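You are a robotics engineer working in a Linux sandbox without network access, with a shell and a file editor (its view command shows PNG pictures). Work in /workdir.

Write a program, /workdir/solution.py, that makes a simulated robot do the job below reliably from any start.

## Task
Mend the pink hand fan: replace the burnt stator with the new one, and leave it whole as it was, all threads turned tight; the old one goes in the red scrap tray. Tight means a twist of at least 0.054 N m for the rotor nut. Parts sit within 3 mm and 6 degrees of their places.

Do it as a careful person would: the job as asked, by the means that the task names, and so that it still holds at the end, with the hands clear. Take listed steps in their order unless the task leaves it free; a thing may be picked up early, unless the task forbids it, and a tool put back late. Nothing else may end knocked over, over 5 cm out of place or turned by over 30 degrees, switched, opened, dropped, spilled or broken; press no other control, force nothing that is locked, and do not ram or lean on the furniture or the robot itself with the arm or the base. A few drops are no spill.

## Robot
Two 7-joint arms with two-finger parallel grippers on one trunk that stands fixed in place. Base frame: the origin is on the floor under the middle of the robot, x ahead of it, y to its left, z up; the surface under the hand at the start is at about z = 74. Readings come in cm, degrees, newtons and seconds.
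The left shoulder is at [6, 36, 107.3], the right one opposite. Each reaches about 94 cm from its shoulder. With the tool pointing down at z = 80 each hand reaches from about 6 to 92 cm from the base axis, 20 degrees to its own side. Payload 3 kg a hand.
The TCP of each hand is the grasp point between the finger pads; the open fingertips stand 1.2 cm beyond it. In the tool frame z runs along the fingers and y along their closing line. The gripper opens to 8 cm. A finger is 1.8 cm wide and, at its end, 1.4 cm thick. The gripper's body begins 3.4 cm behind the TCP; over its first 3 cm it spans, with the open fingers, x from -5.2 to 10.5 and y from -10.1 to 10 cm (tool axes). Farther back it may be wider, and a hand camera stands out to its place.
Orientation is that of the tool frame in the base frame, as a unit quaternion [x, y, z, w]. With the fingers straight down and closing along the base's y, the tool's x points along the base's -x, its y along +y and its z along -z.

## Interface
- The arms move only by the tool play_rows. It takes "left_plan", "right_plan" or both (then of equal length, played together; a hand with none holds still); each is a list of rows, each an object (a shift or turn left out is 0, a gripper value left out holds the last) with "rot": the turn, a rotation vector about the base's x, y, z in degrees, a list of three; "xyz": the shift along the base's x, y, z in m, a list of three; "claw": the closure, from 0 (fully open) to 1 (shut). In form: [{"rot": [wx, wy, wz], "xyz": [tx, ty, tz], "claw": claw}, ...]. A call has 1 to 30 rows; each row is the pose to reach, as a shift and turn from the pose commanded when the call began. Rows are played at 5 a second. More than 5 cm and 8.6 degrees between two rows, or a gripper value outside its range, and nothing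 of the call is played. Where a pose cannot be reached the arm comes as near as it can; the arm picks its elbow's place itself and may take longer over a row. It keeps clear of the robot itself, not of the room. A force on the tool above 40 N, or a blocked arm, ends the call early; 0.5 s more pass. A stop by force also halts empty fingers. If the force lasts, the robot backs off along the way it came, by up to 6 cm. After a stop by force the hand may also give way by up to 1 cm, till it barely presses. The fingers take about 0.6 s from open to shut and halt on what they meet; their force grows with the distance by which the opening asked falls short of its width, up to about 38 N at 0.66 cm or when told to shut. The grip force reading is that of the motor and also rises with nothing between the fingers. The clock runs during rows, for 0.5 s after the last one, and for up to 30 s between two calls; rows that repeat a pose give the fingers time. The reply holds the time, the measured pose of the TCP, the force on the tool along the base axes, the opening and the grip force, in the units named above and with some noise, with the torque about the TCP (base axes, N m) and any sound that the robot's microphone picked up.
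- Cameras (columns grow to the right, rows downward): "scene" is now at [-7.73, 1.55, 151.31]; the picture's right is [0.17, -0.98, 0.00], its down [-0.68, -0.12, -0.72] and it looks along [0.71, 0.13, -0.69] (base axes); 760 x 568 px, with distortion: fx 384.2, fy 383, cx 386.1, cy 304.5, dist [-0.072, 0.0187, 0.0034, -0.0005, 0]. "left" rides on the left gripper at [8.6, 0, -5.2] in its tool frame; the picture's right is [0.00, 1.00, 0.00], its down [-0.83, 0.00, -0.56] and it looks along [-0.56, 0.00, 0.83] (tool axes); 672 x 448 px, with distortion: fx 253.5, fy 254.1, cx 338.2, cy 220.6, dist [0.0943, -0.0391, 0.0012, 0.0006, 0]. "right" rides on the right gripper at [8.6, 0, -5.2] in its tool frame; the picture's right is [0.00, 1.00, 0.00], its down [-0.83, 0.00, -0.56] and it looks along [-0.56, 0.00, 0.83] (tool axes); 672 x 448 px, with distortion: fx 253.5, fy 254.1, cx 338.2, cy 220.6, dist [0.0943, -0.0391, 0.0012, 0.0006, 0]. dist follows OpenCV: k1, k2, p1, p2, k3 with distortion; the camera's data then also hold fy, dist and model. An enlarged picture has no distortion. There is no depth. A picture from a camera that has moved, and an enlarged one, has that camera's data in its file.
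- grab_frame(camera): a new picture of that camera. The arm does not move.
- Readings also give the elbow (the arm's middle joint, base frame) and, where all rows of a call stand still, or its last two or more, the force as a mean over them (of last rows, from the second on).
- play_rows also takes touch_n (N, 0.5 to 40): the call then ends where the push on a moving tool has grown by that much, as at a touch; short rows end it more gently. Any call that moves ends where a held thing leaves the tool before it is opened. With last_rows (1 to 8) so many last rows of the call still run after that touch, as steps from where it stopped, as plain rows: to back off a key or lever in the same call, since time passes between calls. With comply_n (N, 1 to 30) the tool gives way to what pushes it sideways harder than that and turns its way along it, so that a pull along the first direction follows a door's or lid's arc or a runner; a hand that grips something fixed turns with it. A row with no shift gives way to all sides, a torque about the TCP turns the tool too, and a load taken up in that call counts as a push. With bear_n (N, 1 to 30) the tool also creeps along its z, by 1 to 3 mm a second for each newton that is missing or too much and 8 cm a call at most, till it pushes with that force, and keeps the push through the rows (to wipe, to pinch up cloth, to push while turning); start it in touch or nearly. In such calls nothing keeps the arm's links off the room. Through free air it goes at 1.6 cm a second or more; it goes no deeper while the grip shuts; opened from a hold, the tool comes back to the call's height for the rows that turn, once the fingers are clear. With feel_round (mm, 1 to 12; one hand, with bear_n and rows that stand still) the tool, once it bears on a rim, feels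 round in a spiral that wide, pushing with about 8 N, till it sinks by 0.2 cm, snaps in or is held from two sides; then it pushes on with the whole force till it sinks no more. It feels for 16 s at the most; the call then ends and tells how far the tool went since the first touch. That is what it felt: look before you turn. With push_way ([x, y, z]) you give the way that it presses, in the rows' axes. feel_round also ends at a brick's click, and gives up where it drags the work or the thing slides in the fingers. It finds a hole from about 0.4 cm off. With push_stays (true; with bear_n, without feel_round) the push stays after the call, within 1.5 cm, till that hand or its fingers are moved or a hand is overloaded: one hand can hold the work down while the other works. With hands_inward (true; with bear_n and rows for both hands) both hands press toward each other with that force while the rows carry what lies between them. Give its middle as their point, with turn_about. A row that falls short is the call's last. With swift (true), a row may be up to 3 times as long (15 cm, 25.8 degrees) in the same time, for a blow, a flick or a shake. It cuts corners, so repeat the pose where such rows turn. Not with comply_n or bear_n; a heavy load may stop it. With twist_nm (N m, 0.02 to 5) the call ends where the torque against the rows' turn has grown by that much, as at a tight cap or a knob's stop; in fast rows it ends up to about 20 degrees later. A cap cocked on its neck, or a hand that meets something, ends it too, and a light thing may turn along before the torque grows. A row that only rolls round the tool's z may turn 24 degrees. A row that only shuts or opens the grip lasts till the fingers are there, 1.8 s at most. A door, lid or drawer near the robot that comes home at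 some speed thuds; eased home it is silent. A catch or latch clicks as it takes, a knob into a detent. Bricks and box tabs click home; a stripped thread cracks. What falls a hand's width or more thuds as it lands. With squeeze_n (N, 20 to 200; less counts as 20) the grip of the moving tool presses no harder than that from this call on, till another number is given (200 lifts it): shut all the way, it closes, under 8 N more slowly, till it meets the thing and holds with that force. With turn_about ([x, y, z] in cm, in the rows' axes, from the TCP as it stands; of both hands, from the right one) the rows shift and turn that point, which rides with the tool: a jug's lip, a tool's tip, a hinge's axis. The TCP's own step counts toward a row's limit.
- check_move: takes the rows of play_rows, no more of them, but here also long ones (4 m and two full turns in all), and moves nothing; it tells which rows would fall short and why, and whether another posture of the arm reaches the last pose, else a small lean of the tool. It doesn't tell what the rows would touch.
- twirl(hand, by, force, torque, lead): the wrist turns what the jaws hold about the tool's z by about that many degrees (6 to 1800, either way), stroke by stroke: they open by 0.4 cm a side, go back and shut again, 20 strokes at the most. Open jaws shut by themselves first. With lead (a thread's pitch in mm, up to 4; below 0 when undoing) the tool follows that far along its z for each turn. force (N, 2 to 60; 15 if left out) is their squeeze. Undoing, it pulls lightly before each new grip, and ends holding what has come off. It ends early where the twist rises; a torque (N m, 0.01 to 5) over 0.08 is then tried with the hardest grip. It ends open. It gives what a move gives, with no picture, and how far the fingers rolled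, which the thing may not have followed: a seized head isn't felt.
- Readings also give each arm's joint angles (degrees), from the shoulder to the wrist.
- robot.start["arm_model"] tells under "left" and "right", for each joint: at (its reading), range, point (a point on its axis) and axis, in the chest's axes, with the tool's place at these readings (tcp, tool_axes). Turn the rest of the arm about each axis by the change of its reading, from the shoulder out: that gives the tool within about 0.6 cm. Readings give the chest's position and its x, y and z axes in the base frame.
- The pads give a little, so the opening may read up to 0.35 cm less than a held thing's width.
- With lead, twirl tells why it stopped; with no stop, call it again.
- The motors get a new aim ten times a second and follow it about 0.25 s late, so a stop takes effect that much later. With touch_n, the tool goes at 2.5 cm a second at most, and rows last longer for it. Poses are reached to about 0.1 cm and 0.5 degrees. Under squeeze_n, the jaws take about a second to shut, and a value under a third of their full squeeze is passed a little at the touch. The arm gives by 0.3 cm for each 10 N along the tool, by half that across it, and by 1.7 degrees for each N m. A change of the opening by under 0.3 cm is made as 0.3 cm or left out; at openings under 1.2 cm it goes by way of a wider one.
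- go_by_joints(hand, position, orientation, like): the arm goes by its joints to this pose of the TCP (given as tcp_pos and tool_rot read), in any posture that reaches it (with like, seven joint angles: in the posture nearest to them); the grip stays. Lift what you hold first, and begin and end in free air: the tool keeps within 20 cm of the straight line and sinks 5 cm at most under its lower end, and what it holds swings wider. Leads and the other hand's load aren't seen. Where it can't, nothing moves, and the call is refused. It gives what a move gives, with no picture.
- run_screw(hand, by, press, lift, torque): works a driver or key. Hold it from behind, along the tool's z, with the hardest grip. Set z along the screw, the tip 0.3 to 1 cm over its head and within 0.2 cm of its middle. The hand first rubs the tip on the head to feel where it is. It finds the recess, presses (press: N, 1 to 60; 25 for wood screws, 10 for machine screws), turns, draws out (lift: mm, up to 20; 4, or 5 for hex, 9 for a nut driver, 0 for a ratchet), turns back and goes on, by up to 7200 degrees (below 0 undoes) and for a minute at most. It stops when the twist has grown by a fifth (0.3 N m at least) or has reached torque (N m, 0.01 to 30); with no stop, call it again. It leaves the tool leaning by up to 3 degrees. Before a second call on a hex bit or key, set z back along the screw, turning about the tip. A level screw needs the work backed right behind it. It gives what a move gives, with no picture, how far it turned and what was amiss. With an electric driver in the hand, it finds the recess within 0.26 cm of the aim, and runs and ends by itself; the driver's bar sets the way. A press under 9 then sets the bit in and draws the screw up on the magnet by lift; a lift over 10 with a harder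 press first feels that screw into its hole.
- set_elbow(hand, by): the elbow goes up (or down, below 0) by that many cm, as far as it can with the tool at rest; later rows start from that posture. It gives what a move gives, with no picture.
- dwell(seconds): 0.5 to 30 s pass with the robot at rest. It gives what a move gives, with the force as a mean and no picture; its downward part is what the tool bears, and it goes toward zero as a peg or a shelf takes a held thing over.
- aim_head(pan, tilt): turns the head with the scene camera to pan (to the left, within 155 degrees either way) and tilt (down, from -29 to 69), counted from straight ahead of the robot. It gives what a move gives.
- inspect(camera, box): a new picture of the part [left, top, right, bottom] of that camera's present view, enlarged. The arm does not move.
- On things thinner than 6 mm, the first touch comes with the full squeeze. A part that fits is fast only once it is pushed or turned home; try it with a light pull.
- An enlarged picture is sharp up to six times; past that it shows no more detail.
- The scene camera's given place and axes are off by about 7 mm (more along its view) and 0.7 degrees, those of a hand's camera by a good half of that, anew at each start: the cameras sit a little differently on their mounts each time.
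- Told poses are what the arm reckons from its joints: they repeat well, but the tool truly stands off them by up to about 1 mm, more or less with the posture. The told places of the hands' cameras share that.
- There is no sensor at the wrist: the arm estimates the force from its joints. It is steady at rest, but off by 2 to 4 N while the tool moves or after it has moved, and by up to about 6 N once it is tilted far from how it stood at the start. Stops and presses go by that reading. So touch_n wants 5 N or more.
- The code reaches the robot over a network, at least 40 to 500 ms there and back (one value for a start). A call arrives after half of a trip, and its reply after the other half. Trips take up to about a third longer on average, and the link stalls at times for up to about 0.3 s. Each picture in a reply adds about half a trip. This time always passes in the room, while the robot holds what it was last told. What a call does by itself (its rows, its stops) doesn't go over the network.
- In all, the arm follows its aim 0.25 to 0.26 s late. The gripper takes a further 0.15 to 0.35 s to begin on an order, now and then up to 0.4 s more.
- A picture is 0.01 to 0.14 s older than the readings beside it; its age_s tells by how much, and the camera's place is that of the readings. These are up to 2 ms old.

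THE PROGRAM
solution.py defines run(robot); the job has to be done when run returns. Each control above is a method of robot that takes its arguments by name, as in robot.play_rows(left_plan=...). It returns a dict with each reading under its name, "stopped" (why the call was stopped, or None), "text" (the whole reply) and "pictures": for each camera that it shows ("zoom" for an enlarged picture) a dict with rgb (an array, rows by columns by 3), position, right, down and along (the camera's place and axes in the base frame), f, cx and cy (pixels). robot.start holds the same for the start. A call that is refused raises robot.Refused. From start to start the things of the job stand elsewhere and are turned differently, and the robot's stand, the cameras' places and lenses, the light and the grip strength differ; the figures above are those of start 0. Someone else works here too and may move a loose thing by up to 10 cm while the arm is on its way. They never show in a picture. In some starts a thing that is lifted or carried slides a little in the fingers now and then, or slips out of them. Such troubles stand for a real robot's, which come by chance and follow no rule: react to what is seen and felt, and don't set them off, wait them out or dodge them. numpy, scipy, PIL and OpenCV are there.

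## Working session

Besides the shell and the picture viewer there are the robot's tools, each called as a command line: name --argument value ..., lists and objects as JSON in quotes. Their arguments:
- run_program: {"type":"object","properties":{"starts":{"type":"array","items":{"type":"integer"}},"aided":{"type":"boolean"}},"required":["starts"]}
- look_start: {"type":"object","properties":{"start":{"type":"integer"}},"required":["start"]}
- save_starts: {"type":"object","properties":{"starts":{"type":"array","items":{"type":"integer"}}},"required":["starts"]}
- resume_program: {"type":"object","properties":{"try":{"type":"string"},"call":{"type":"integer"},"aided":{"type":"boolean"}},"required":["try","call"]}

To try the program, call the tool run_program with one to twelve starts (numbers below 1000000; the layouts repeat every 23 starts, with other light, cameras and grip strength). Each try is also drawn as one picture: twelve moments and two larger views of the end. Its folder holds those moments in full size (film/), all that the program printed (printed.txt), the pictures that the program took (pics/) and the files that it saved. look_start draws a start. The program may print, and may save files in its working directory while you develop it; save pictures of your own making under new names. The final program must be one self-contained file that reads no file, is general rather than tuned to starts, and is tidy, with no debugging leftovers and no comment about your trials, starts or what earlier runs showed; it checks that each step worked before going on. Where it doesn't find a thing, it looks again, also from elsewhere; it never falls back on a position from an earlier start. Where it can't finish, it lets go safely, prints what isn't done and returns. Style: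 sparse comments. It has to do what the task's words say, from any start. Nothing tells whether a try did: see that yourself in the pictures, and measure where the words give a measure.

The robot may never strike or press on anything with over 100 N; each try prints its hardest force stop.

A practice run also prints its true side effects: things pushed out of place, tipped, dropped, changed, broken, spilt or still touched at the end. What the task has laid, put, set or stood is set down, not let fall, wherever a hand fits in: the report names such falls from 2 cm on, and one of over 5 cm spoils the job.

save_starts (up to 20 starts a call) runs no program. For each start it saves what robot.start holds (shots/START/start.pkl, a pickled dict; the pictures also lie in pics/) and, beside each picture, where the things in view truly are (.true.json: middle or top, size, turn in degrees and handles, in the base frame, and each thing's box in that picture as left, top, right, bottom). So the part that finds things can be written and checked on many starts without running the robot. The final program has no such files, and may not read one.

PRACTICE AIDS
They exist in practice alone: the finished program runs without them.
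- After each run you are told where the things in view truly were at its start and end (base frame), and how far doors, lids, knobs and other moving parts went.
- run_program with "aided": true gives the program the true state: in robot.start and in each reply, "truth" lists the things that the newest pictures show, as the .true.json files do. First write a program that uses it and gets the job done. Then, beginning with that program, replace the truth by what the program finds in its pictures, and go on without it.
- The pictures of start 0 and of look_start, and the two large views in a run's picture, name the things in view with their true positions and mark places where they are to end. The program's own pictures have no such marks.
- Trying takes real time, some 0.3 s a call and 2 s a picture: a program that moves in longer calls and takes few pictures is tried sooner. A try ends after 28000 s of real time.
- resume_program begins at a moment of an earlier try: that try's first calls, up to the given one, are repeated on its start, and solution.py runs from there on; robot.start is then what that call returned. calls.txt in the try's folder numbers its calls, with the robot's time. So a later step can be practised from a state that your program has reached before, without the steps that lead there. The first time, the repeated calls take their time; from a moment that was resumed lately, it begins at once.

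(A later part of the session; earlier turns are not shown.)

run_program --starts '[2,20,105,108,101,110]' --aided true

```text
start 2: the program ran to its end; ended at 40 s after 22 calls; force stops 0; side effects: none; picture: runs/034_start2/film.png
truly, at the start (base frame, cm): new stator middle [89.5, 10.0, 74.6], turned -126.0 degrees; white rotor middle [79.2, 16.0, 77.8], turned -90.0 degrees; front guard middle [79.0, 16.0, 79.6], turned -90.0 degrees; rework scrap top [77.0, -9.0, 74.4], turned -90.0 degrees; spare part peg middle [73.0, 33.0, 74.6], turned -90.0 degrees; pink hand fan middle [74.9, 16.0, 77.2], turned -90.0 degrees; red scrap tray middle [77.0, -9.0, 75.5], turned -90.0 degrees
truly, at the end (base frame, cm): new stator middle [89.5, 10.0, 74.6], turned -126.0 degrees; white rotor middle [79.2, 16.0, 77.8], turned -90.0 degrees; front guard middle [79.0, 16.0, 79.6], turned -90.0 degrees; rework scrap top [77.0, -9.0, 74.4], turned -90.0 degrees; spare part peg middle [73.0, 33.0, 74.6], turned -90.0 degrees
Stopped: the left camera gives no steady view of the fan. Not done: find the fan, the tray and the new stator; loosen the guard; take off the guard; take off the nut; take off the rotor; scrap the burnt stator; fit the new stator; fit the rotor; screw on the nut; tighten the nut; snap on the guard.

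start 20: the program ran to its end; ended at 646 s after 340 calls; force stops 0; side effects: none; picture: runs/034_start20/film.png
truly, at the start (base frame, cm): new stator middle [62.7, 13.8, 74.6], turned -85.0 degrees; white rotor middle [74.2, 1.0, 77.8], turned -90.0 degrees; front guard middle [74.0, 1.0, 79.6], turned -90.0 degrees; rework scrap top [72.0, -24.0, 74.4], turned -90.0 degrees; spare part peg middle [68.0, 18.0, 74.6], turned -90.0 degrees; red scrap tray middle [72.0, -24.0, 75.5], turned -90.0 degrees; pink hand fan middle [69.8, 1.0, 77.2], turned -90.0 degrees
truly, at the end (base frame, cm): new stator middle [73.9, 0.9, 77.2], turned -152.0 degrees; white rotor middle [74.0, 0.9, 77.8], turned -91.0 degrees; front guard middle [73.9, 0.9, 79.6], turned -91.0 degrees; burnt stator middle [72.0, -23.9, 74.9], turned -91.0 degrees; rework scrap top [72.0, -24.0, 74.4], turned -90.0 degrees; red scrap tray middle [72.0, -24.0, 75.5], turned -90.0 degrees; spare part peg middle [68.0, 18.0, 74.6], turned -90.0 degrees
The fan is mended.

start 105: the program ran to its end; ended at 663 s after 324 calls; force stops 0; side effects: none; picture: runs/034_start105/film.png
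truly, at the start (base frame, cm): new stator middle [73.1, 13.3, 74.6], turned -169.0 degrees; white rotor middle [64.2, 16.0, 77.8], turned -90.0 degrees; front guard middle [64.0, 16.0, 79.6], turned -90.0 degrees; rework scrap top [62.0, -9.0, 74.4], turned -90.0 degrees; spare part peg middle [58.0, 33.0, 74.6], turned -90.0 degrees; pink hand fan middle [59.9, 16.0, 77.2], turned -90.0 degrees; red scrap tray middle [62.0, -9.0, 75.5], turned -90.0 degrees
truly, at the end (base frame, cm): new stator middle [64.0, 16.0, 77.2], turned -148.0 degrees; white rotor middle [64.2, 16.1, 77.8], turned -90.0 degrees; front guard middle [64.0, 16.1, 79.6], turned -90.0 degrees; burnt stator middle [61.9, -8.9, 74.9], turned -89.0 degrees; rework scrap top [62.0, -9.0, 74.4], turned -90.0 degrees; spare part peg middle [58.0, 33.0, 74.6], turned -90.0 degrees; pink hand fan middle [59.8, 16.1, 77.2], turned -90.0 degrees
The fan is mended.

start 108: the program ran to its end; ended at 621 s after 312 calls; force stops 0; side effects: none; picture: runs/034_start108/film.png
truly, at the start (base frame, cm): new stator middle [63.9, 25.8, 74.6], turned -20.0 degrees; white rotor middle [69.2, 1.0, 77.8], turned -90.0 degrees; front guard middle [69.0, 1.0, 79.6], turned -90.0 degrees; rework scrap top [67.0, -24.0, 74.4], turned -90.0 degrees; red scrap tray middle [67.0, -24.0, 75.5], turned -90.0 degrees; pink hand fan middle [64.8, 1.0, 77.2], turned -90.0 degrees; spare part peg middle [63.0, 18.0, 74.6], turned -90.0 degrees; leaflet middle [94.1, -7.0, 87.3], turned -98.0 degrees
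truly, at the end (base frame, cm): white rotor middle [69.1, 0.8, 77.8], turned -104.0 degrees; front guard middle [68.9, 0.8, 79.6], turned -89.0 degrees; burnt stator middle [66.4, -23.1, 74.9], turned -119.0 degrees; rework scrap top [66.9, -24.0, 74.4], turned -90.0 degrees; red scrap tray middle [66.9, -24.0, 75.5], turned -90.0 degrees; spare part peg middle [63.0, 18.0, 74.6], turned -90.0 degrees
The fan is mended.

start 101: the program ran to its end; ended at 585 s after 324 calls; force stops 0; side effects: none; picture: runs/034_start101/film.png
truly, at the start (base frame, cm): new stator middle [78.4, 33.8, 74.6], turned -160.0 degrees; white rotor middle [74.2, 16.0, 77.8], turned -90.0 degrees; front guard middle [74.0, 16.0, 79.6], turned -90.0 degrees; rework scrap top [72.0, -9.0, 74.4], turned -90.0 degrees; spare part peg middle [68.0, 33.0, 74.6], turned -90.0 degrees; red scrap tray middle [72.0, -9.0, 75.5], turned -90.0 degrees; pink hand fan middle [69.9, 16.0, 77.2], turned -90.0 degrees
truly, at the end (base frame, cm): white rotor middle [74.1, 15.8, 77.8], turned -91.0 degrees; rotor nut middle [73.9, 15.8, 79.4], turned 98.0 degrees; front guard middle [73.9, 15.8, 79.6], turned -90.0 degrees; burnt stator middle [71.9, -8.2, 74.9], turned -89.0 degrees; rework scrap top [72.0, -9.0, 74.4], turned -90.0 degrees; spare part peg middle [68.0, 33.0, 74.6], turned -90.0 degrees
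The fan is mended.

start 110: the program ran to its end; ended at 41 s after 22 calls; force stops 0; side effects: none; picture: runs/034_start110/film.png
truly, at the start (base frame, cm): new stator middle [53.3, 16.6, 74.6], turned 30.0 degrees; white rotor middle [79.2, 11.0, 77.8], turned -90.0 degrees; front guard middle [79.0, 11.0, 79.6], turned -90.0 degrees; rework scrap top [77.0, -14.0, 74.4], turned -90.0 degrees; red scrap tray middle [77.0, -14.0, 75.5], turned -90.0 degrees; pink hand fan middle [74.8, 11.0, 77.2], turned -90.0 degrees; spare part peg middle [73.0, 28.0, 74.6], turned -90.0 degrees
truly, at the end (base frame, cm): new stator middle [53.3, 16.6, 74.6], turned 30.0 degrees; white rotor middle [79.2, 11.0, 77.8], turned -90.0 degrees; front guard middle [79.0, 11.0, 79.6], turned -90.0 degrees; rework scrap top [77.0, -14.0, 74.4], turned -90.0 degrees; spare part peg middle [73.0, 28.0, 74.6], turned -90.0 degrees
Stopped: the left camera gives no steady view of the fan. Not done: find the fan, the tray and the new stator; loosen the guard; take off the guard; take off the nut; take off the rotor; scrap the burnt stator; fit the new stator; fit the rotor; screw on the nut; tighten the nut; snap on the guard.
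```

```bash
cd /workdir; ls; ls runs | tail -20; wc -l src/*.py; cat src/1_core.py
```

```text
dev
pics
runs
shots
solution.py
src
start0
view
028_start109
028_start110
028_start111
029_start100
029_start104
029_start106
029_start17
030_start104
030_start17
031_start101
031_start110
031_start17
032_start17
033_start17
034_start101
034_start105
034_start108
034_start110
034_start2
034_start20
  253 src/1_core.py
  218 src/2_vision.py
   92 src/3_room.py
  611 src/4_job.py
 1174 total
"""Replace the burnt stator of the pink hand fan and close the fan again.

Lengths are in cm and angles in degrees, in the base frame unless said otherwise.
"""
from collections import namedtuple

import cv2
import numpy as np
from scipy.ndimage import gaussian_filter, gaussian_filter1d, maximum_filter
from scipy.optimize import least_squares
from scipy.spatial.transform import Rotation

BENCH = 74.0
UP = np.array([0.0, 0.0, 1.0])
NO_ERROR = np.zeros(6)


class Trouble(Exception):
    """A step can't be done."""


class Mishap(Trouble):
    """The part in work is not where it should be, and was last near the given place."""

    def __init__(self, message, place):
        super().__init__(message)
        self.place = place


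def at(xy, z):
    return np.array([xy[0], xy[1], z], float)


def way(angle):
    a = np.radians(angle)
    return np.stack([np.cos(a), np.sin(a), 0 * a], -1)


def bearing(v):
    return np.degrees(np.arctan2(v[1], v[0]))


def apart(a, b):
    return np.linalg.norm(np.asarray(a)[..., :2] - np.asarray(b)[..., :2], axis=-1)


def wrap(angle, period=360.0):
    return (angle + period / 2) % period - period / 2


def attitude(yaw, lean=0.0, roll=0.0):
    """Tool axes. All zero: fingers down, camera toward the robot; lean tips the fingers toward the yaw."""
    return Rotation.from_euler('ZYZ', [yaw, -lean, roll], degrees=True).as_matrix() @ np.diag([-1.0, 1.0, -1.0])


def circle(radius, height=0.0, arc=180, step=0, count=72):
    """Edge points of a level circle: x, y, z, the bearing of the normal, how far round from the
    far side the edge shows, and the sign of the outward step in brightness (0 for either)."""
    return np.array([[*(radius * way(b))[:2], height, b, arc, step] for b in np.arange(count) * 360 / count])


def rectangle(length, width):
    sides = zip((0, 90, 180, 270), (length, width) * 2, (width, length) * 2)
    return np.array([[*(out / 2 * way(b) + t * long * way(b + 90))[:2], 0, b, 180, 0]
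                     for b, out, long in sides for t in np.linspace(-0.45, 0.45, 20)])


class Part:
    """A round part. Its outline and its place refer to the middle of its top face."""

    def __init__(self, name, outline, step, radius, height, seat, width, opening, above):
        self.name, self.outline, self.step = name, outline, step
        self.radius, self.height, self.seat = radius, height, BENCH + seat
        self.width, self.opening, self.above = width, opening, above


STATOR_TOP = np.r_[circle(0.44, step=1, count=36), circle(0.6, step=-1, count=36),
                   circle(1.03, step=1, count=48), circle(1.18, step=-1, count=48)]
GUARD = Part('guard', np.r_[circle(3.75, -1.18, step=1), circle(4.59, -1.25, arc=100), circle(1.43, count=36),
                            circle(1.55, -0.12, count=36)],
             step=0.04, radius=4.6, height=1.9, seat=6.55, width=3.0, opening=4.8, above=0.5)
NUT = Part('nut', np.r_[circle(0.726), circle(0.868, -0.14)],
           step=0.02, radius=1.0, height=1.0, seat=5.92, width=1.82, opening=2.8, above=0.45)
ROTOR = Part('rotor', np.r_[circle(0.284, -0.03, step=1, count=36), circle(1.42), circle(1.52, -0.1)],
             step=0.025, radius=3.6, height=1.95, seat=4.75, width=2.96, opening=4.0, above=0.52)
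BURNT, NEW = (Part(name, STATOR_TOP, step=0.025, radius=1.2, height=1.03, seat=3.71, width=2.3, opening=3.2, above=0.42)
              for name in ('burnt stator', 'new stator'))
LABEL, LABEL_Z, LABEL_TO_AXIS = rectangle(3.0, 2.1), BENCH + 4.4, 9.8
RIM, RIM_Z = np.r_[circle(4.03, step=1, count=120), circle(4.52, 0.06, arc=70)], BENCH + 4.95
BASKET_Z, SHAFT_TOP, PITCH, THREAD = BENCH + 2.2, BENCH + 5.7, 0.08, 6 * 360
NUT_START = NUT.seat + PITCH * THREAD / 360


class View:
    """A picture with its camera, corrected by the camera's mounting error."""

    def __init__(self, picture, error=NO_ERROR):
        self.picture = picture
        self.rgb = cv2.GaussianBlur(np.asarray(picture['rgb'], np.float32), (0, 0), 0.7)
        self.focal = np.array([picture['f'], picture.get('fy', picture['f'])])
        self.middle = np.array([picture['cx'], picture['cy']])
        self.dist = np.array(picture.get('dist', np.zeros(5)), float)
        self.told = Rotation.from_matrix(np.array([picture[k] for k in ('right', 'down', 'along')]).T).as_matrix()
        self.correct(error)

    def correct(self, error):
        self.origin = np.array(self.picture['position'], float) + self.told @ error[:3]
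        self.axes = self.told @ Rotation.from_rotvec(error[3:], degrees=True).as_matrix()

    def rays(self, points):
        return (np.asarray(points, float) - self.origin) @ self.axes

    def onto(self, rays, z):
        d = rays @ self.axes.T
        return self.origin + d * ((z - self.origin[2]) / d[..., 2:])

    def pixels(self, points):
        return project(self.rays(points), self.focal, self.middle, self.dist)

    def sample(self, points):
        """Colours at a 2-d array of points; NaN outside the picture."""
        uv = self.pixels(points).astype(np.float32)
        return cv2.remap(self.rgb, uv[..., 0], uv[..., 1], cv2.INTER_LINEAR, borderValue=[np.nan] * 3)


def project(rays, focal, middle, dist):
    x, y = np.moveaxis(np.clip(rays[..., :2] / np.maximum(rays[..., 2:], 1e-3), -3, 3), -1, 0)
    k1, k2, p1, p2, _ = dist
    r = np.minimum(x * x + y * y, 2.6)
    g = 1 + r * (k1 + r * k2)
    return np.stack([x * g + 2 * p1 * x * y + p2 * (r + 2 * x * x),
                     y * g + 2 * p2 * x * y + p1 * (r + 2 * y * y)], -1) * focal + middle


def path(poses, step):
    """Straight lines through poses (x, y, z, yaw, lean, roll), cut into rows; the first pose is left out."""
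    pieces = []
    for start, end in zip(poses, poses[1:]):
        shift, turn = np.linalg.norm((end - start)[:3]), np.abs(end - start)[3:].sum()
        rolling = turn > 100 and shift < 0.3 and not (start[4] or end[4])
        count = max(1, int(np.ceil(max(shift / step, turn / (20 if rolling else 7.5)) - 1e-6)))
        pieces.append(np.linspace(start, end, count + 1)[1:])
    return np.concatenate(pieces)


class Hand:
    """One arm: moves to absolute poses by keeping track of the pose last commanded."""

    def __init__(self, robot, name):
        self.robot, self.name = robot, name
        self.side = 1 if name == 'left' else -1
        self.shoulder = np.array(robot.start['chest position']) + robot.start['arm_model'][name]['point'][0]
        self.read(robot.start)
        self.aim, self.aim_axes = self.tcp, self.axes
        self.angles = np.array([bearing(-self.axes[:, 0]), 0.0, 0.0])
        self.lens = View(robot.start['pictures'][name])
        self.mount = (self.lens.origin - self.tcp) @ self.axes, self.axes.T @ self.lens.told
        self.error = NO_ERROR
        self.load, self.held = None, np.zeros(3)

    def read(self, reply):
        self.reply = reply
        self.tcp = np.array(reply[self.name + '_tcp_pos'], float)
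        self.axes = Rotation.from_quat(reply[self.name + '_tool_rot']).as_matrix()
        self.opening = reply[self.name + '_gripper_width']
        self.force = np.array(reply[self.name + '_ft_force'], float)

    def heard(self, *sounds):
        lines = [line for line in self.reply['text'].splitlines() if 'heard' in line]
        return any(sound in line for line in lines for sound in sounds)

    def play(self, rows, **options):
        self.read(self.robot.play_rows(**{self.name + '_plan': rows}, **options))
        stopped = self.reply['stopped']
        if stopped or 'bear_n' in options:
            self.aim, self.aim_axes = self.tcp, self.axes
        if self.load and (self.opening < self.load.width - 0.45 or 'left the tool' in (stopped or '')):
            part, self.load = self.load, None
            self.aim, self.aim_axes = self.tcp, self.axes
            raise Mishap(f'the {part.name} slipped out of the fingers', self.tcp)
        return stopped

    def follow(self, poses, opening=None, **options):
        """Play the poses; returns whether something stopped the hand on its way."""
        for batch in np.array_split(poses, -(-len(poses) // 30)):
            rows = [{'xyz': ((pose[:3] - self.aim) / 100).tolist(),
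                     'rot': Rotation.from_matrix(attitude(*pose[3:]) @ self.aim_axes.T).as_rotvec(degrees=True).tolist(),
                     **({} if opening is None else {'claw': 1 - opening / 8})} for pose in batch]
            try:
                stopped = self.play(rows, **options)
            finally:
                self.angles = min([*batch[::-1, 3:], self.angles], key=lambda a: np.linalg.norm(attitude(*a) - self.axes))
            place = batch[-1, :3]
            if stopped or np.linalg.norm(self.tcp - place) > 0.6:
                self.aim, self.aim_axes = self.tcp, self.axes
                return True
            self.angles = batch[-1, 3:]
            self.aim, self.aim_axes = place + 0.3 * (self.tcp - place), attitude(*self.angles)
        return False

    def move(self, point=None, yaw=None, lean=None, roll=None, step=4.0, **options):
        angles = [old if new is None else new for old, new in zip(self.angles, (yaw, lean, roll))]
        return self.follow(path([np.r_[self.aim, self.angles], np.r_[self.aim if point is None else point, angles]], step), **options)

    def held_up(self):
        return Trouble(f'the {self.name} hand was held up: {self.reply["stopped"] or "out of reach"}')

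    def go(self, *pose, **options):
        if self.move(*pose, **options):
            raise self.held_up()

    def lower(self, z, step=0.15):
        """Sink till the hand touches something or the TCP is at z; returns whether it touched."""
        return self.move(at(self.aim, z), step=step, touch_n=5)

    def open(self, opening):
        self.load, self.held = None, np.zeros(3)
        self.play([{'claw': 1 - opening / 8}])

    def grip(self, part, squeeze=20):
        self.play([{'claw': 1.0}], squeeze_n=squeeze)
        if abs(self.opening - part.width) < 0.25:
            self.load, self.held = part, np.array([0, 0, part.above])
        return self.load is part

    def spare_reach(self, point, axes):
        """How much farther the wrist could get from the shoulder in that pose."""
        to_shoulder = self.shoulder - (point - 20.7 * axes[:, 2])
        along = to_shoulder @ axes[:, 2]
        return 71.9 - np.hypot(np.sqrt((to_shoulder ** 2).sum(-1) - along ** 2) - 8.8, along)

    def yaw_range(self, point):
        return sorted(bearing(point - self.shoulder) + self.side * np.array([80, -180]))

    def view(self, picture):
        """The picture also tells where the hand has come to rest."""
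        view = View(picture, self.error)
        self.axes = view.told @ self.mount[1].T
        self.tcp = picture['position'] - self.axes @ self.mount[0]
        return view

    def look(self):
        return self.view(self.robot.grab_frame(camera=self.name)['pictures'][self.name])

    def zoom(self, point, radius):
        """An enlarged picture of what lies within radius of the point."""
        ray = ((point - self.tcp) @ self.axes - self.mount[0]) @ self.mount[1]
        height, width = self.lens.rgb.shape[:2]
        size = np.array([width, height])
        half = np.clip(self.lens.focal[0] * radius / ray[2] / height, 1 / 12, 1 / 2) * size
        middle = np.clip(project(ray, self.lens.focal, self.lens.middle, self.lens.dist), half, size - half)
        box = np.r_[middle - half, middle + half].round().astype(int).tolist()
        return self.view(self.robot.inspect(camera=self.name, box=box)['pictures']['zoom'])
```

```bash
cd /workdir; cat src/2_vision.py
```

```text
def grid(centre, half, step):
    g = np.arange(-round(half / step), round(half / step) + 1) * step
    return centre + np.stack([*np.meshgrid(g, g, indexing='ij'), np.zeros((len(g), len(g)))], -1)


def redness(rgb):
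    return np.log((rgb[..., 0] + 8) / (rgb[..., 1] + 8))


def blueness(rgb):
    return np.log((rgb[..., 2] + 8) / (rgb[..., 1] + 8))


def is_mat(rgb):
    return (redness(rgb) < -0.17) & (blueness(rgb) < 0.17)


def blobs(mask):
    count, labels = cv2.connectedComponents(mask.astype(np.uint8))
    return [labels == i for i in range(1, count)]


def find_fixture(view):
    """Rough place of the red label on the fan's handle and the fan's heading, or None."""
    points = grid(np.array([65, 0, LABEL_Z]), 45, 0.25)
    rgb = view.sample(points)
    along, across = np.meshgrid(np.arange(-10, 16.5, 1), np.arange(-10, 10.5, 1))
    plate = (np.abs(across) < 5.5) & (along > -5.5)
    around = (np.abs(across) > 7.5) | (along < -7.5)
    red = gaussian_filter(np.nan_to_num(redness(rgb)), 3)
    best, found = 1.6, None
    for label in points[(red == maximum_filter(red, 15)) & (red > 0.1)]:
        for heading in range(-60, 61, 4):
            mat = is_mat(view.sample(at(label, BENCH + 0.5) + along[..., None] * way(heading)
                                     + across[..., None] * way(heading + 90)))
            score = 1 - mat[plate].mean() + mat[around].mean() - abs(heading) / 2000
            if score > best:
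                best, found = score, (label, heading)
    return found


def facing(outline, view, centre, turn):
    """Offsets, normals and brightness steps of the edge points that show in this view."""
    angle = np.abs(wrap(outline[:, 3] + turn - bearing(centre - view.origin)))
    shown = outline[angle <= outline[:, 4]]
    return Rotation.from_euler('z', turn, degrees=True).apply(shown[:, :3]), way(shown[:, 3] + turn), shown[:, 5]


def search(view, outline, near, within, turns, step):
    """The best match of the outline on a level grid around near: score, centre and turn."""
    k = int(within / step)
    half = (k + 2) * step + np.linalg.norm(outline[:, :2], axis=1).max()
    slopes = {}
    for height in set(outline[:, 2]):
        plan = np.log(view.sample(grid(near + height * UP, half, step)) + 20)
        slopes[height] = [np.nan_to_num(gaussian_filter(plan, (1, 1, 0), order=o)) * 12 for o in ((1, 0, 0), (0, 1, 0))]
    best = (-1, near, 0)
    for turn in turns:
        offsets, normals, signs = facing(outline, view, near, turn)
        total = 0
        for offset, (nx, ny, _), sign in zip(offsets, normals, signs):
            i, j = round(half / step) + np.round(offset[:2] / step).astype(int)
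            dx, dy = (s[i - k:i + k + 1, j - k:j + k + 1] for s in slopes[min(slopes, key=lambda h: abs(h - offset[2]))])
            across, along = dx * nx + dy * ny, dy * nx - dx * ny
            strength = np.maximum(sign * across.mean(2), 0) if sign else np.abs(across).max(2)
            total = total + np.tanh(strength) - 0.7 * np.tanh(np.abs(along).max(2))
        i, j = np.unravel_index(total.argmax(), total.shape)
        if total.max() / len(signs) > best[0]:
            best = (total.max() / len(signs), near + step * np.array([i - k, j - k, 0]), turn)
    return best


def trace(view, points, normals, signs, reach):
    """The picture's edges next to the points, along their normals, and which of them were found."""
    step = np.linalg.norm(points.mean(0) - view.origin) / view.focal[0] / 2
    shifts = np.arange(-int(reach / step) - 6, int(reach / step) + 7) * step
    tangents = np.cross(UP, normals)
    profiles = np.mean([view.sample((points + t * step * tangents)[:, None] + shifts[:, None] * normals[:, None])
                        for t in (-4, -2, 0, 2, 4)], axis=0)
    slope = np.nan_to_num(gaussian_filter1d(profiles, 1.6, axis=1, order=1, mode='nearest'))
    strength = np.linalg.norm(slope, axis=2) * (signs[:, None] * slope.sum(2) >= 0)
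    before, here, after = strength[:, :-2], strength[:, 1:-1], strength[:, 2:]
    nearness = np.exp(-(shifts[1:-1] / reach) ** 2) * (np.abs(shifts[1:-1]) <= reach)
    merit = ((here > before) & (here >= after) & (here > 0.6)) * np.sqrt(here) * nearness
    best = np.arange(len(points)), merit.argmax(1)
    fraction = 0.5 * (before - after)[best] / np.minimum((before - 2 * here + after)[best], -1e-6)
    return points + normals * (shifts[1:-1][best[1]] + np.clip(fraction, -1, 1) * step)[:, None], merit[best] > 0


class Sighting:
    """Where an outline lies in a view. Its height is taken from its size as far as depth (cm) allows."""

    def __init__(self, view, outline, near, within, depth=0.02, turns=(0,), step=0.03):
        self.view, near = view, np.array(near, float)
        sight = (near - view.origin) / (near - view.origin)[2]
        size = np.linalg.norm(outline[:, :2], axis=1).max()
        rung = 2 * step * (view.origin - near)[2] / size
        lifts = np.arange(-int(depth / rung + 0.5), int(depth / rung + 0.5) + 1) * rung
        self.score, self.centre, self.turn = max(
            (search(view, outline, near + lift * sight, within, turns, step) for lift in lifts), key=lambda m: m[0])
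        self.share = 0.0
        for reach in (3 * step, 2 * step, 1.3 * step):
            offsets, normals, signs = facing(outline, view, self.centre, self.turn)
            edges, found = trace(view, self.centre + offsets, normals, signs, reach)
            if found.sum() < 8:
                return
            rays, offsets, normals = view.rays(edges[found]), offsets[found], normals[found]

            def misfit(x):
                shift = view.onto(rays, x[2] + offsets[:, 2:]) - x[:3] - offsets - np.radians(x[3]) * np.cross(UP, offsets)
                return np.r_[(shift * normals).sum(1) / (step / 3), 3 * (x[2] - near[2]) / depth, x[3] / 5]

            fit = least_squares(misfit, np.r_[self.centre, 0], loss=robust_but_for(2))
            self.centre, self.turn = fit.x[:3], self.turn + fit.x[3]
            self.share = (np.abs(fit.fun[:-2]) < 1.5).sum() / len(signs)


def robust_but_for(last):
    """Cauchy loss for least_squares that leaves the last residuals, the priors, squared."""
    def loss(z):
        rho = np.array([np.log1p(z), 1 / (1 + z), -1 / (1 + z) ** 2])
        rho[:, -last:] = [z[-last:], np.ones(last), np.zeros(last)]
        return rho
    return loss


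def mounting_error(sightings):
    """The camera's error of place and turn that makes its sightings of the label agree, and their scatter."""
    rays = [s.view.rays(s.centre) for s in sightings]

    def misfit(x):
        out = [x[:3] / 0.6, x[3:6] / 0.4]
        for sighting, ray in zip(sightings, rays):
            sighting.view.correct(x[:6])
            off = sighting.view.rays(at(x[6:], LABEL_Z)) - ray
            out.append((off - 0.7 * ray * (ray @ off) / (ray @ ray)) / 0.015)
        return np.concatenate(out)

    fit = least_squares(misfit, np.r_[NO_ERROR, sightings[0].centre[:2]], loss='soft_l1', f_scale=2)
    return fit.x[:6], at(fit.x[6:], LABEL_Z), np.abs(fit.fun[6:]).max() * 0.015


def bright_bearing(view, centre, radii, order, arc=180):
    """Bearing of a bright place of a pattern that repeats order times round a ring, on the camera's side."""
    bearings = bearing(view.origin - centre) + np.arange(-arc, arc, 2.0)
    level = np.log(view.sample(centre + np.array(radii)[:, None, None] * way(bearings)).mean(2) + 20).mean(0)
    wave = np.nansum((level - np.nanmean(level)) * np.exp(1j * order * np.radians(bearings)))
    return np.degrees(np.angle(wave)) / order


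def bench_plan(view, centre, half, step, z=BENCH):
    """Points of a level grid and their colours; NaN where the picture ends or the fingers begin."""
    points = grid(at(centre, z), half, step)
    rgb, rays = view.sample(points), view.rays(points)
    rgb[rays[..., 1] > 0.24 * rays[..., 2]] = np.nan
    return points, rgb


def find_box(view, near, within, top, coloured, area):
    """Middle and long direction of a coloured box on the bench, or None."""
    masks = []
    for z in (top, BENCH + 0.2):
        points, rgb = bench_plan(view, near, within, 0.2, z)
        masks.append(cv2.morphologyEx(coloured(rgb).astype(np.uint8), cv2.MORPH_CLOSE, np.ones((3, 3))))
    for blob in sorted(blobs(masks[0] & masks[1]), key=np.sum, reverse=True)[:3]:
        middle, size, angle = cv2.minAreaRect(points[blob][:, :2].astype(np.float32))
        if 0.6 < size[0] * size[1] / area < 1.3 and blob.sum() * 0.2 ** 2 > 0.5 * area:
            return at(middle, BENCH), angle + (90 if size[1] > size[0] else 0)
    return None


def find_tray(view, near, within):
    return find_box(view, near, within, BENCH + 3, lambda rgb: redness(rgb) > 0.55, 125)


def dark_area(view, middle, long):
    """How much of the tray's floor is covered by something dark that is not red."""
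    along, across = np.meshgrid(np.arange(-5.4, 5.5, 0.2), np.arange(-4, 4.1, 0.2))
    rgb = view.sample(at(middle, BENCH + 1.2) + along[..., None] * way(long) + across[..., None] * way(long + 90))
    return ((rgb[..., 0] < 0.5 * np.nanmedian(rgb[..., 0])) & (redness(rgb) < 0.7)).sum() * 0.2 ** 2


def find_leaflet(view, axis, heading):
    """Middle, backward direction and half width of the foot of the stand behind the fan, or None."""
    ahead, across = np.meshgrid(np.arange(8, 26, 0.2), np.arange(-40, 40, 0.5))
    points = at(axis, BENCH) + ahead[..., None] * way(heading) + across[..., None] * way(heading + 90)
    rgb = view.sample(points)
    board = cv2.erode((~is_mat(rgb) & np.isfinite(rgb[..., 0])).astype(np.uint8), np.ones((1, 17)), anchor=(0, 0))
    rays = view.rays(points)
    board[rays[..., 1] > 0.24 * rays[..., 2]] = 0
    feet = np.array([p[b.argmax()] for p, b in zip(points, board) if b.any() and not b[0]])
    best = []
    for a, b in zip(feet, feet[16:]):
        on_line = feet[np.abs(np.cross(feet - a, b - a)[:, 2]) < 0.4 * apart(a, b)]
        best = max(best, on_line, key=len)
    if len(best) < 24:
        return None
    along = np.linalg.svd(best - best.mean(0))[2][0]
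    ends = (best - best.mean(0)) @ along
    back = heading + wrap(bearing(along) + 90 - heading, 180)
    return best.mean(0) + along * (ends.min() + ends.max()) / 2, back, np.ptp(ends) / 2


def lumps(view, centre, part):
    """Places where something of about the part's size lies on the mat, likeliest first."""
    step = part.radius / 8
    points, rgb = bench_plan(view, centre, 45, step, BENCH + part.height / 2)
    seen = np.isfinite(rgb[..., 0]).astype(np.float32)
    solid = (seen > 0) & ~is_mat(rgb) & (blueness(rgb) < 0.3)
    distance = np.linalg.norm(grid(np.zeros(3), 2, 1 / 8), axis=2)
    inside, around = (
        cv2.filter2D(solid.astype(np.float32), -1, k / k.sum()) / np.maximum(cv2.filter2D(seen, -1, k / k.sum()), 0.7)
        for k in (1.0 * (distance < 0.9), 1.0 * ((distance > 1.4) & (distance < 2))))
    score = gaussian_filter(inside - around, 1)
    peaks = (score == maximum_filter(score, 17)) & (score > 0.25)
    return points[peaks][np.argsort(-score[peaks])]
```

```bash
cd /workdir; cat src/3_room.py
```

```text
Block = namedtuple('Block', 'centre heading length width top radius bore slope', defaults=(0.0, 0.0, 0.0))
LEANS = sorted(range(-40, 41, 2), key=abs)


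def post(centre, radius, top, bore=0.0):
    return Block(centre, 0, 0, 0, top, radius, bore)


def clearance(points, blocks):
    """Distance of each point from the nearest block. A block's length and width are half sizes."""
    least = np.full(points.shape[:-1], 99.0)
    for b in blocks:
        offset = points - at(b.centre, BENCH)
        along = np.abs(offset @ way(b.heading) - b.slope * offset[..., 2]) - b.length
        across = np.abs(offset @ way(b.heading + 90)) - b.width
        level = np.hypot(np.maximum(along, 0), np.maximum(across, 0)) + np.minimum(np.maximum(along, across), 0)
        level = np.maximum(level - b.radius, b.bore - level) if b.bore else level - b.radius
        over = points[..., 2] - b.top
        least = np.minimum(least, np.hypot(np.maximum(level, 0), np.maximum(over, 0)) + np.minimum(np.maximum(level, over), 0))
    return least


def box_points(*spans, pitch=1.5):
    lines = [np.linspace(a, b, int(np.ceil(abs(b - a) / pitch)) + 1) for a, b in spans]
    points = np.stack(np.meshgrid(*lines), -1).reshape(-1, 3)
    return points[np.any([np.isin(points[:, i], span) for i, span in enumerate(spans)], axis=0)]


# The gripper's housing, its flange, the two things that stand out from it, and the wrist, in tool axes.
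HOUSING = np.r_[box_points((-2.4, 2.4), (-10.2, 10.2), (-6, -3.5)),
                box_points((-3.2, 3.2), (-10.2, 10.2), (-11, -8), pitch=3.3),
                box_points((-5.3, -3), (-1.9, 1.9), (-8.4, -4.2)),
                box_points((7, 10.7), (-2, 2), (-8.4, -4.8)),
                box_points((-5, 5), (-5, 5), (-28, -11), pitch=5)]


def finger_points(opening):
    finger = np.r_[box_points((-0.9, 0.9), (0, 1.4), (-0.6, 1.2), pitch=0.9), box_points((-1.4, 1.4), (1, 2.9), (-3.4, -2.6))]
    finger = finger + [0, opening / 2, 0]
    return np.r_[finger, finger * [1, -1, 1]]


def hand_clearance(points, axes, opening, blocks):
    """How far the hand stays from the blocks with its TCP at each point, and its housing from the bench."""
    housing, fingers = (points[..., None, :] + shape @ axes.T for shape in (HOUSING, finger_points(opening)))
    return np.min([clearance(housing, blocks).min(-1), clearance(fingers, blocks).min(-1),
                   housing[..., 2].min(-1) - BENCH], axis=0)


def lowest_clear(hand, poses, blocks):
    """For each pose the least height at which the hand and its load pass over the blocks."""
    part = hand.load
    under = -(part.above + part.height if part else 1.2) * UP
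    load = under + np.r_[np.zeros((1, 3)), (part.radius if part else 0) * way(np.arange(0, 360, 20))]
    ladder = BENCH + 3.2 - under[2] + np.arange(0, 16, 0.4)
    heights = []
    for pose in poses:
        points = at(pose, 0) + ladder[:, None] * UP
        room = np.minimum(hand_clearance(points, attitude(*pose[3:]), hand.opening, blocks),
                          clearance(points[:, None] + load, blocks).min(-1))
        heights.append(ladder[np.minimum(room, 0.9).argmax()])
    return maximum_filter(heights, 3)


def grip_point(spots, part, yaw, lean):
    """The TCP for gripping the part with its top at the spot, the fingertips clear of what it stands on."""
    axes = attitude(yaw, lean)
    rise = max(part.above, 0.2 - 1.2 * axes[2, 2] + 0.9 * abs(axes[2, 0]) - part.height)
    return spots - 0.9 * axes[:, 2] * [1, 1, 0] + rise * UP


def plan_grip(hand, part, spots, blocks, yaw_wish, leans=LEANS):
    """The best pose for holding the part at one of the spots (the first ones preferred): merit, spot, yaw, lean."""
    spots, best = np.array(spots), (-np.inf, None, 0, 0)
    low, high = hand.yaw_range(spots[0])
    yaws = [y for y in yaw_wish + np.arange(-360, 360, 5 if len(spots) == 1 else 15) if low - 5 <= y <= high + 5]
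    for lean in leans:
        for yaw in sorted(yaws, key=lambda y: abs(y - yaw_wish)):
            axes, points = attitude(yaw, lean), grip_point(spots, part, yaw, lean)
            reach = hand.spare_reach(points, axes)
            cost = (0.5 * bool(lean) + abs(lean) / 30 + abs(yaw - yaw_wish) / 600 + np.arange(len(spots)) / 80
                    + np.maximum(0.5 - reach, 0))
            within = (reach > 0.05) & (-cost > best[0])
            if not within.any():
                continue
            room = hand_clearance(points[within], axes, part.opening, blocks)
            merit = np.where(room > -0.3, 2 * np.minimum(room - 1.3, 0) - cost[within], -np.inf)
            if merit.max() > best[0]:
                best = (merit.max(), spots[within][merit.argmax()], yaw, lean)
    return best
```

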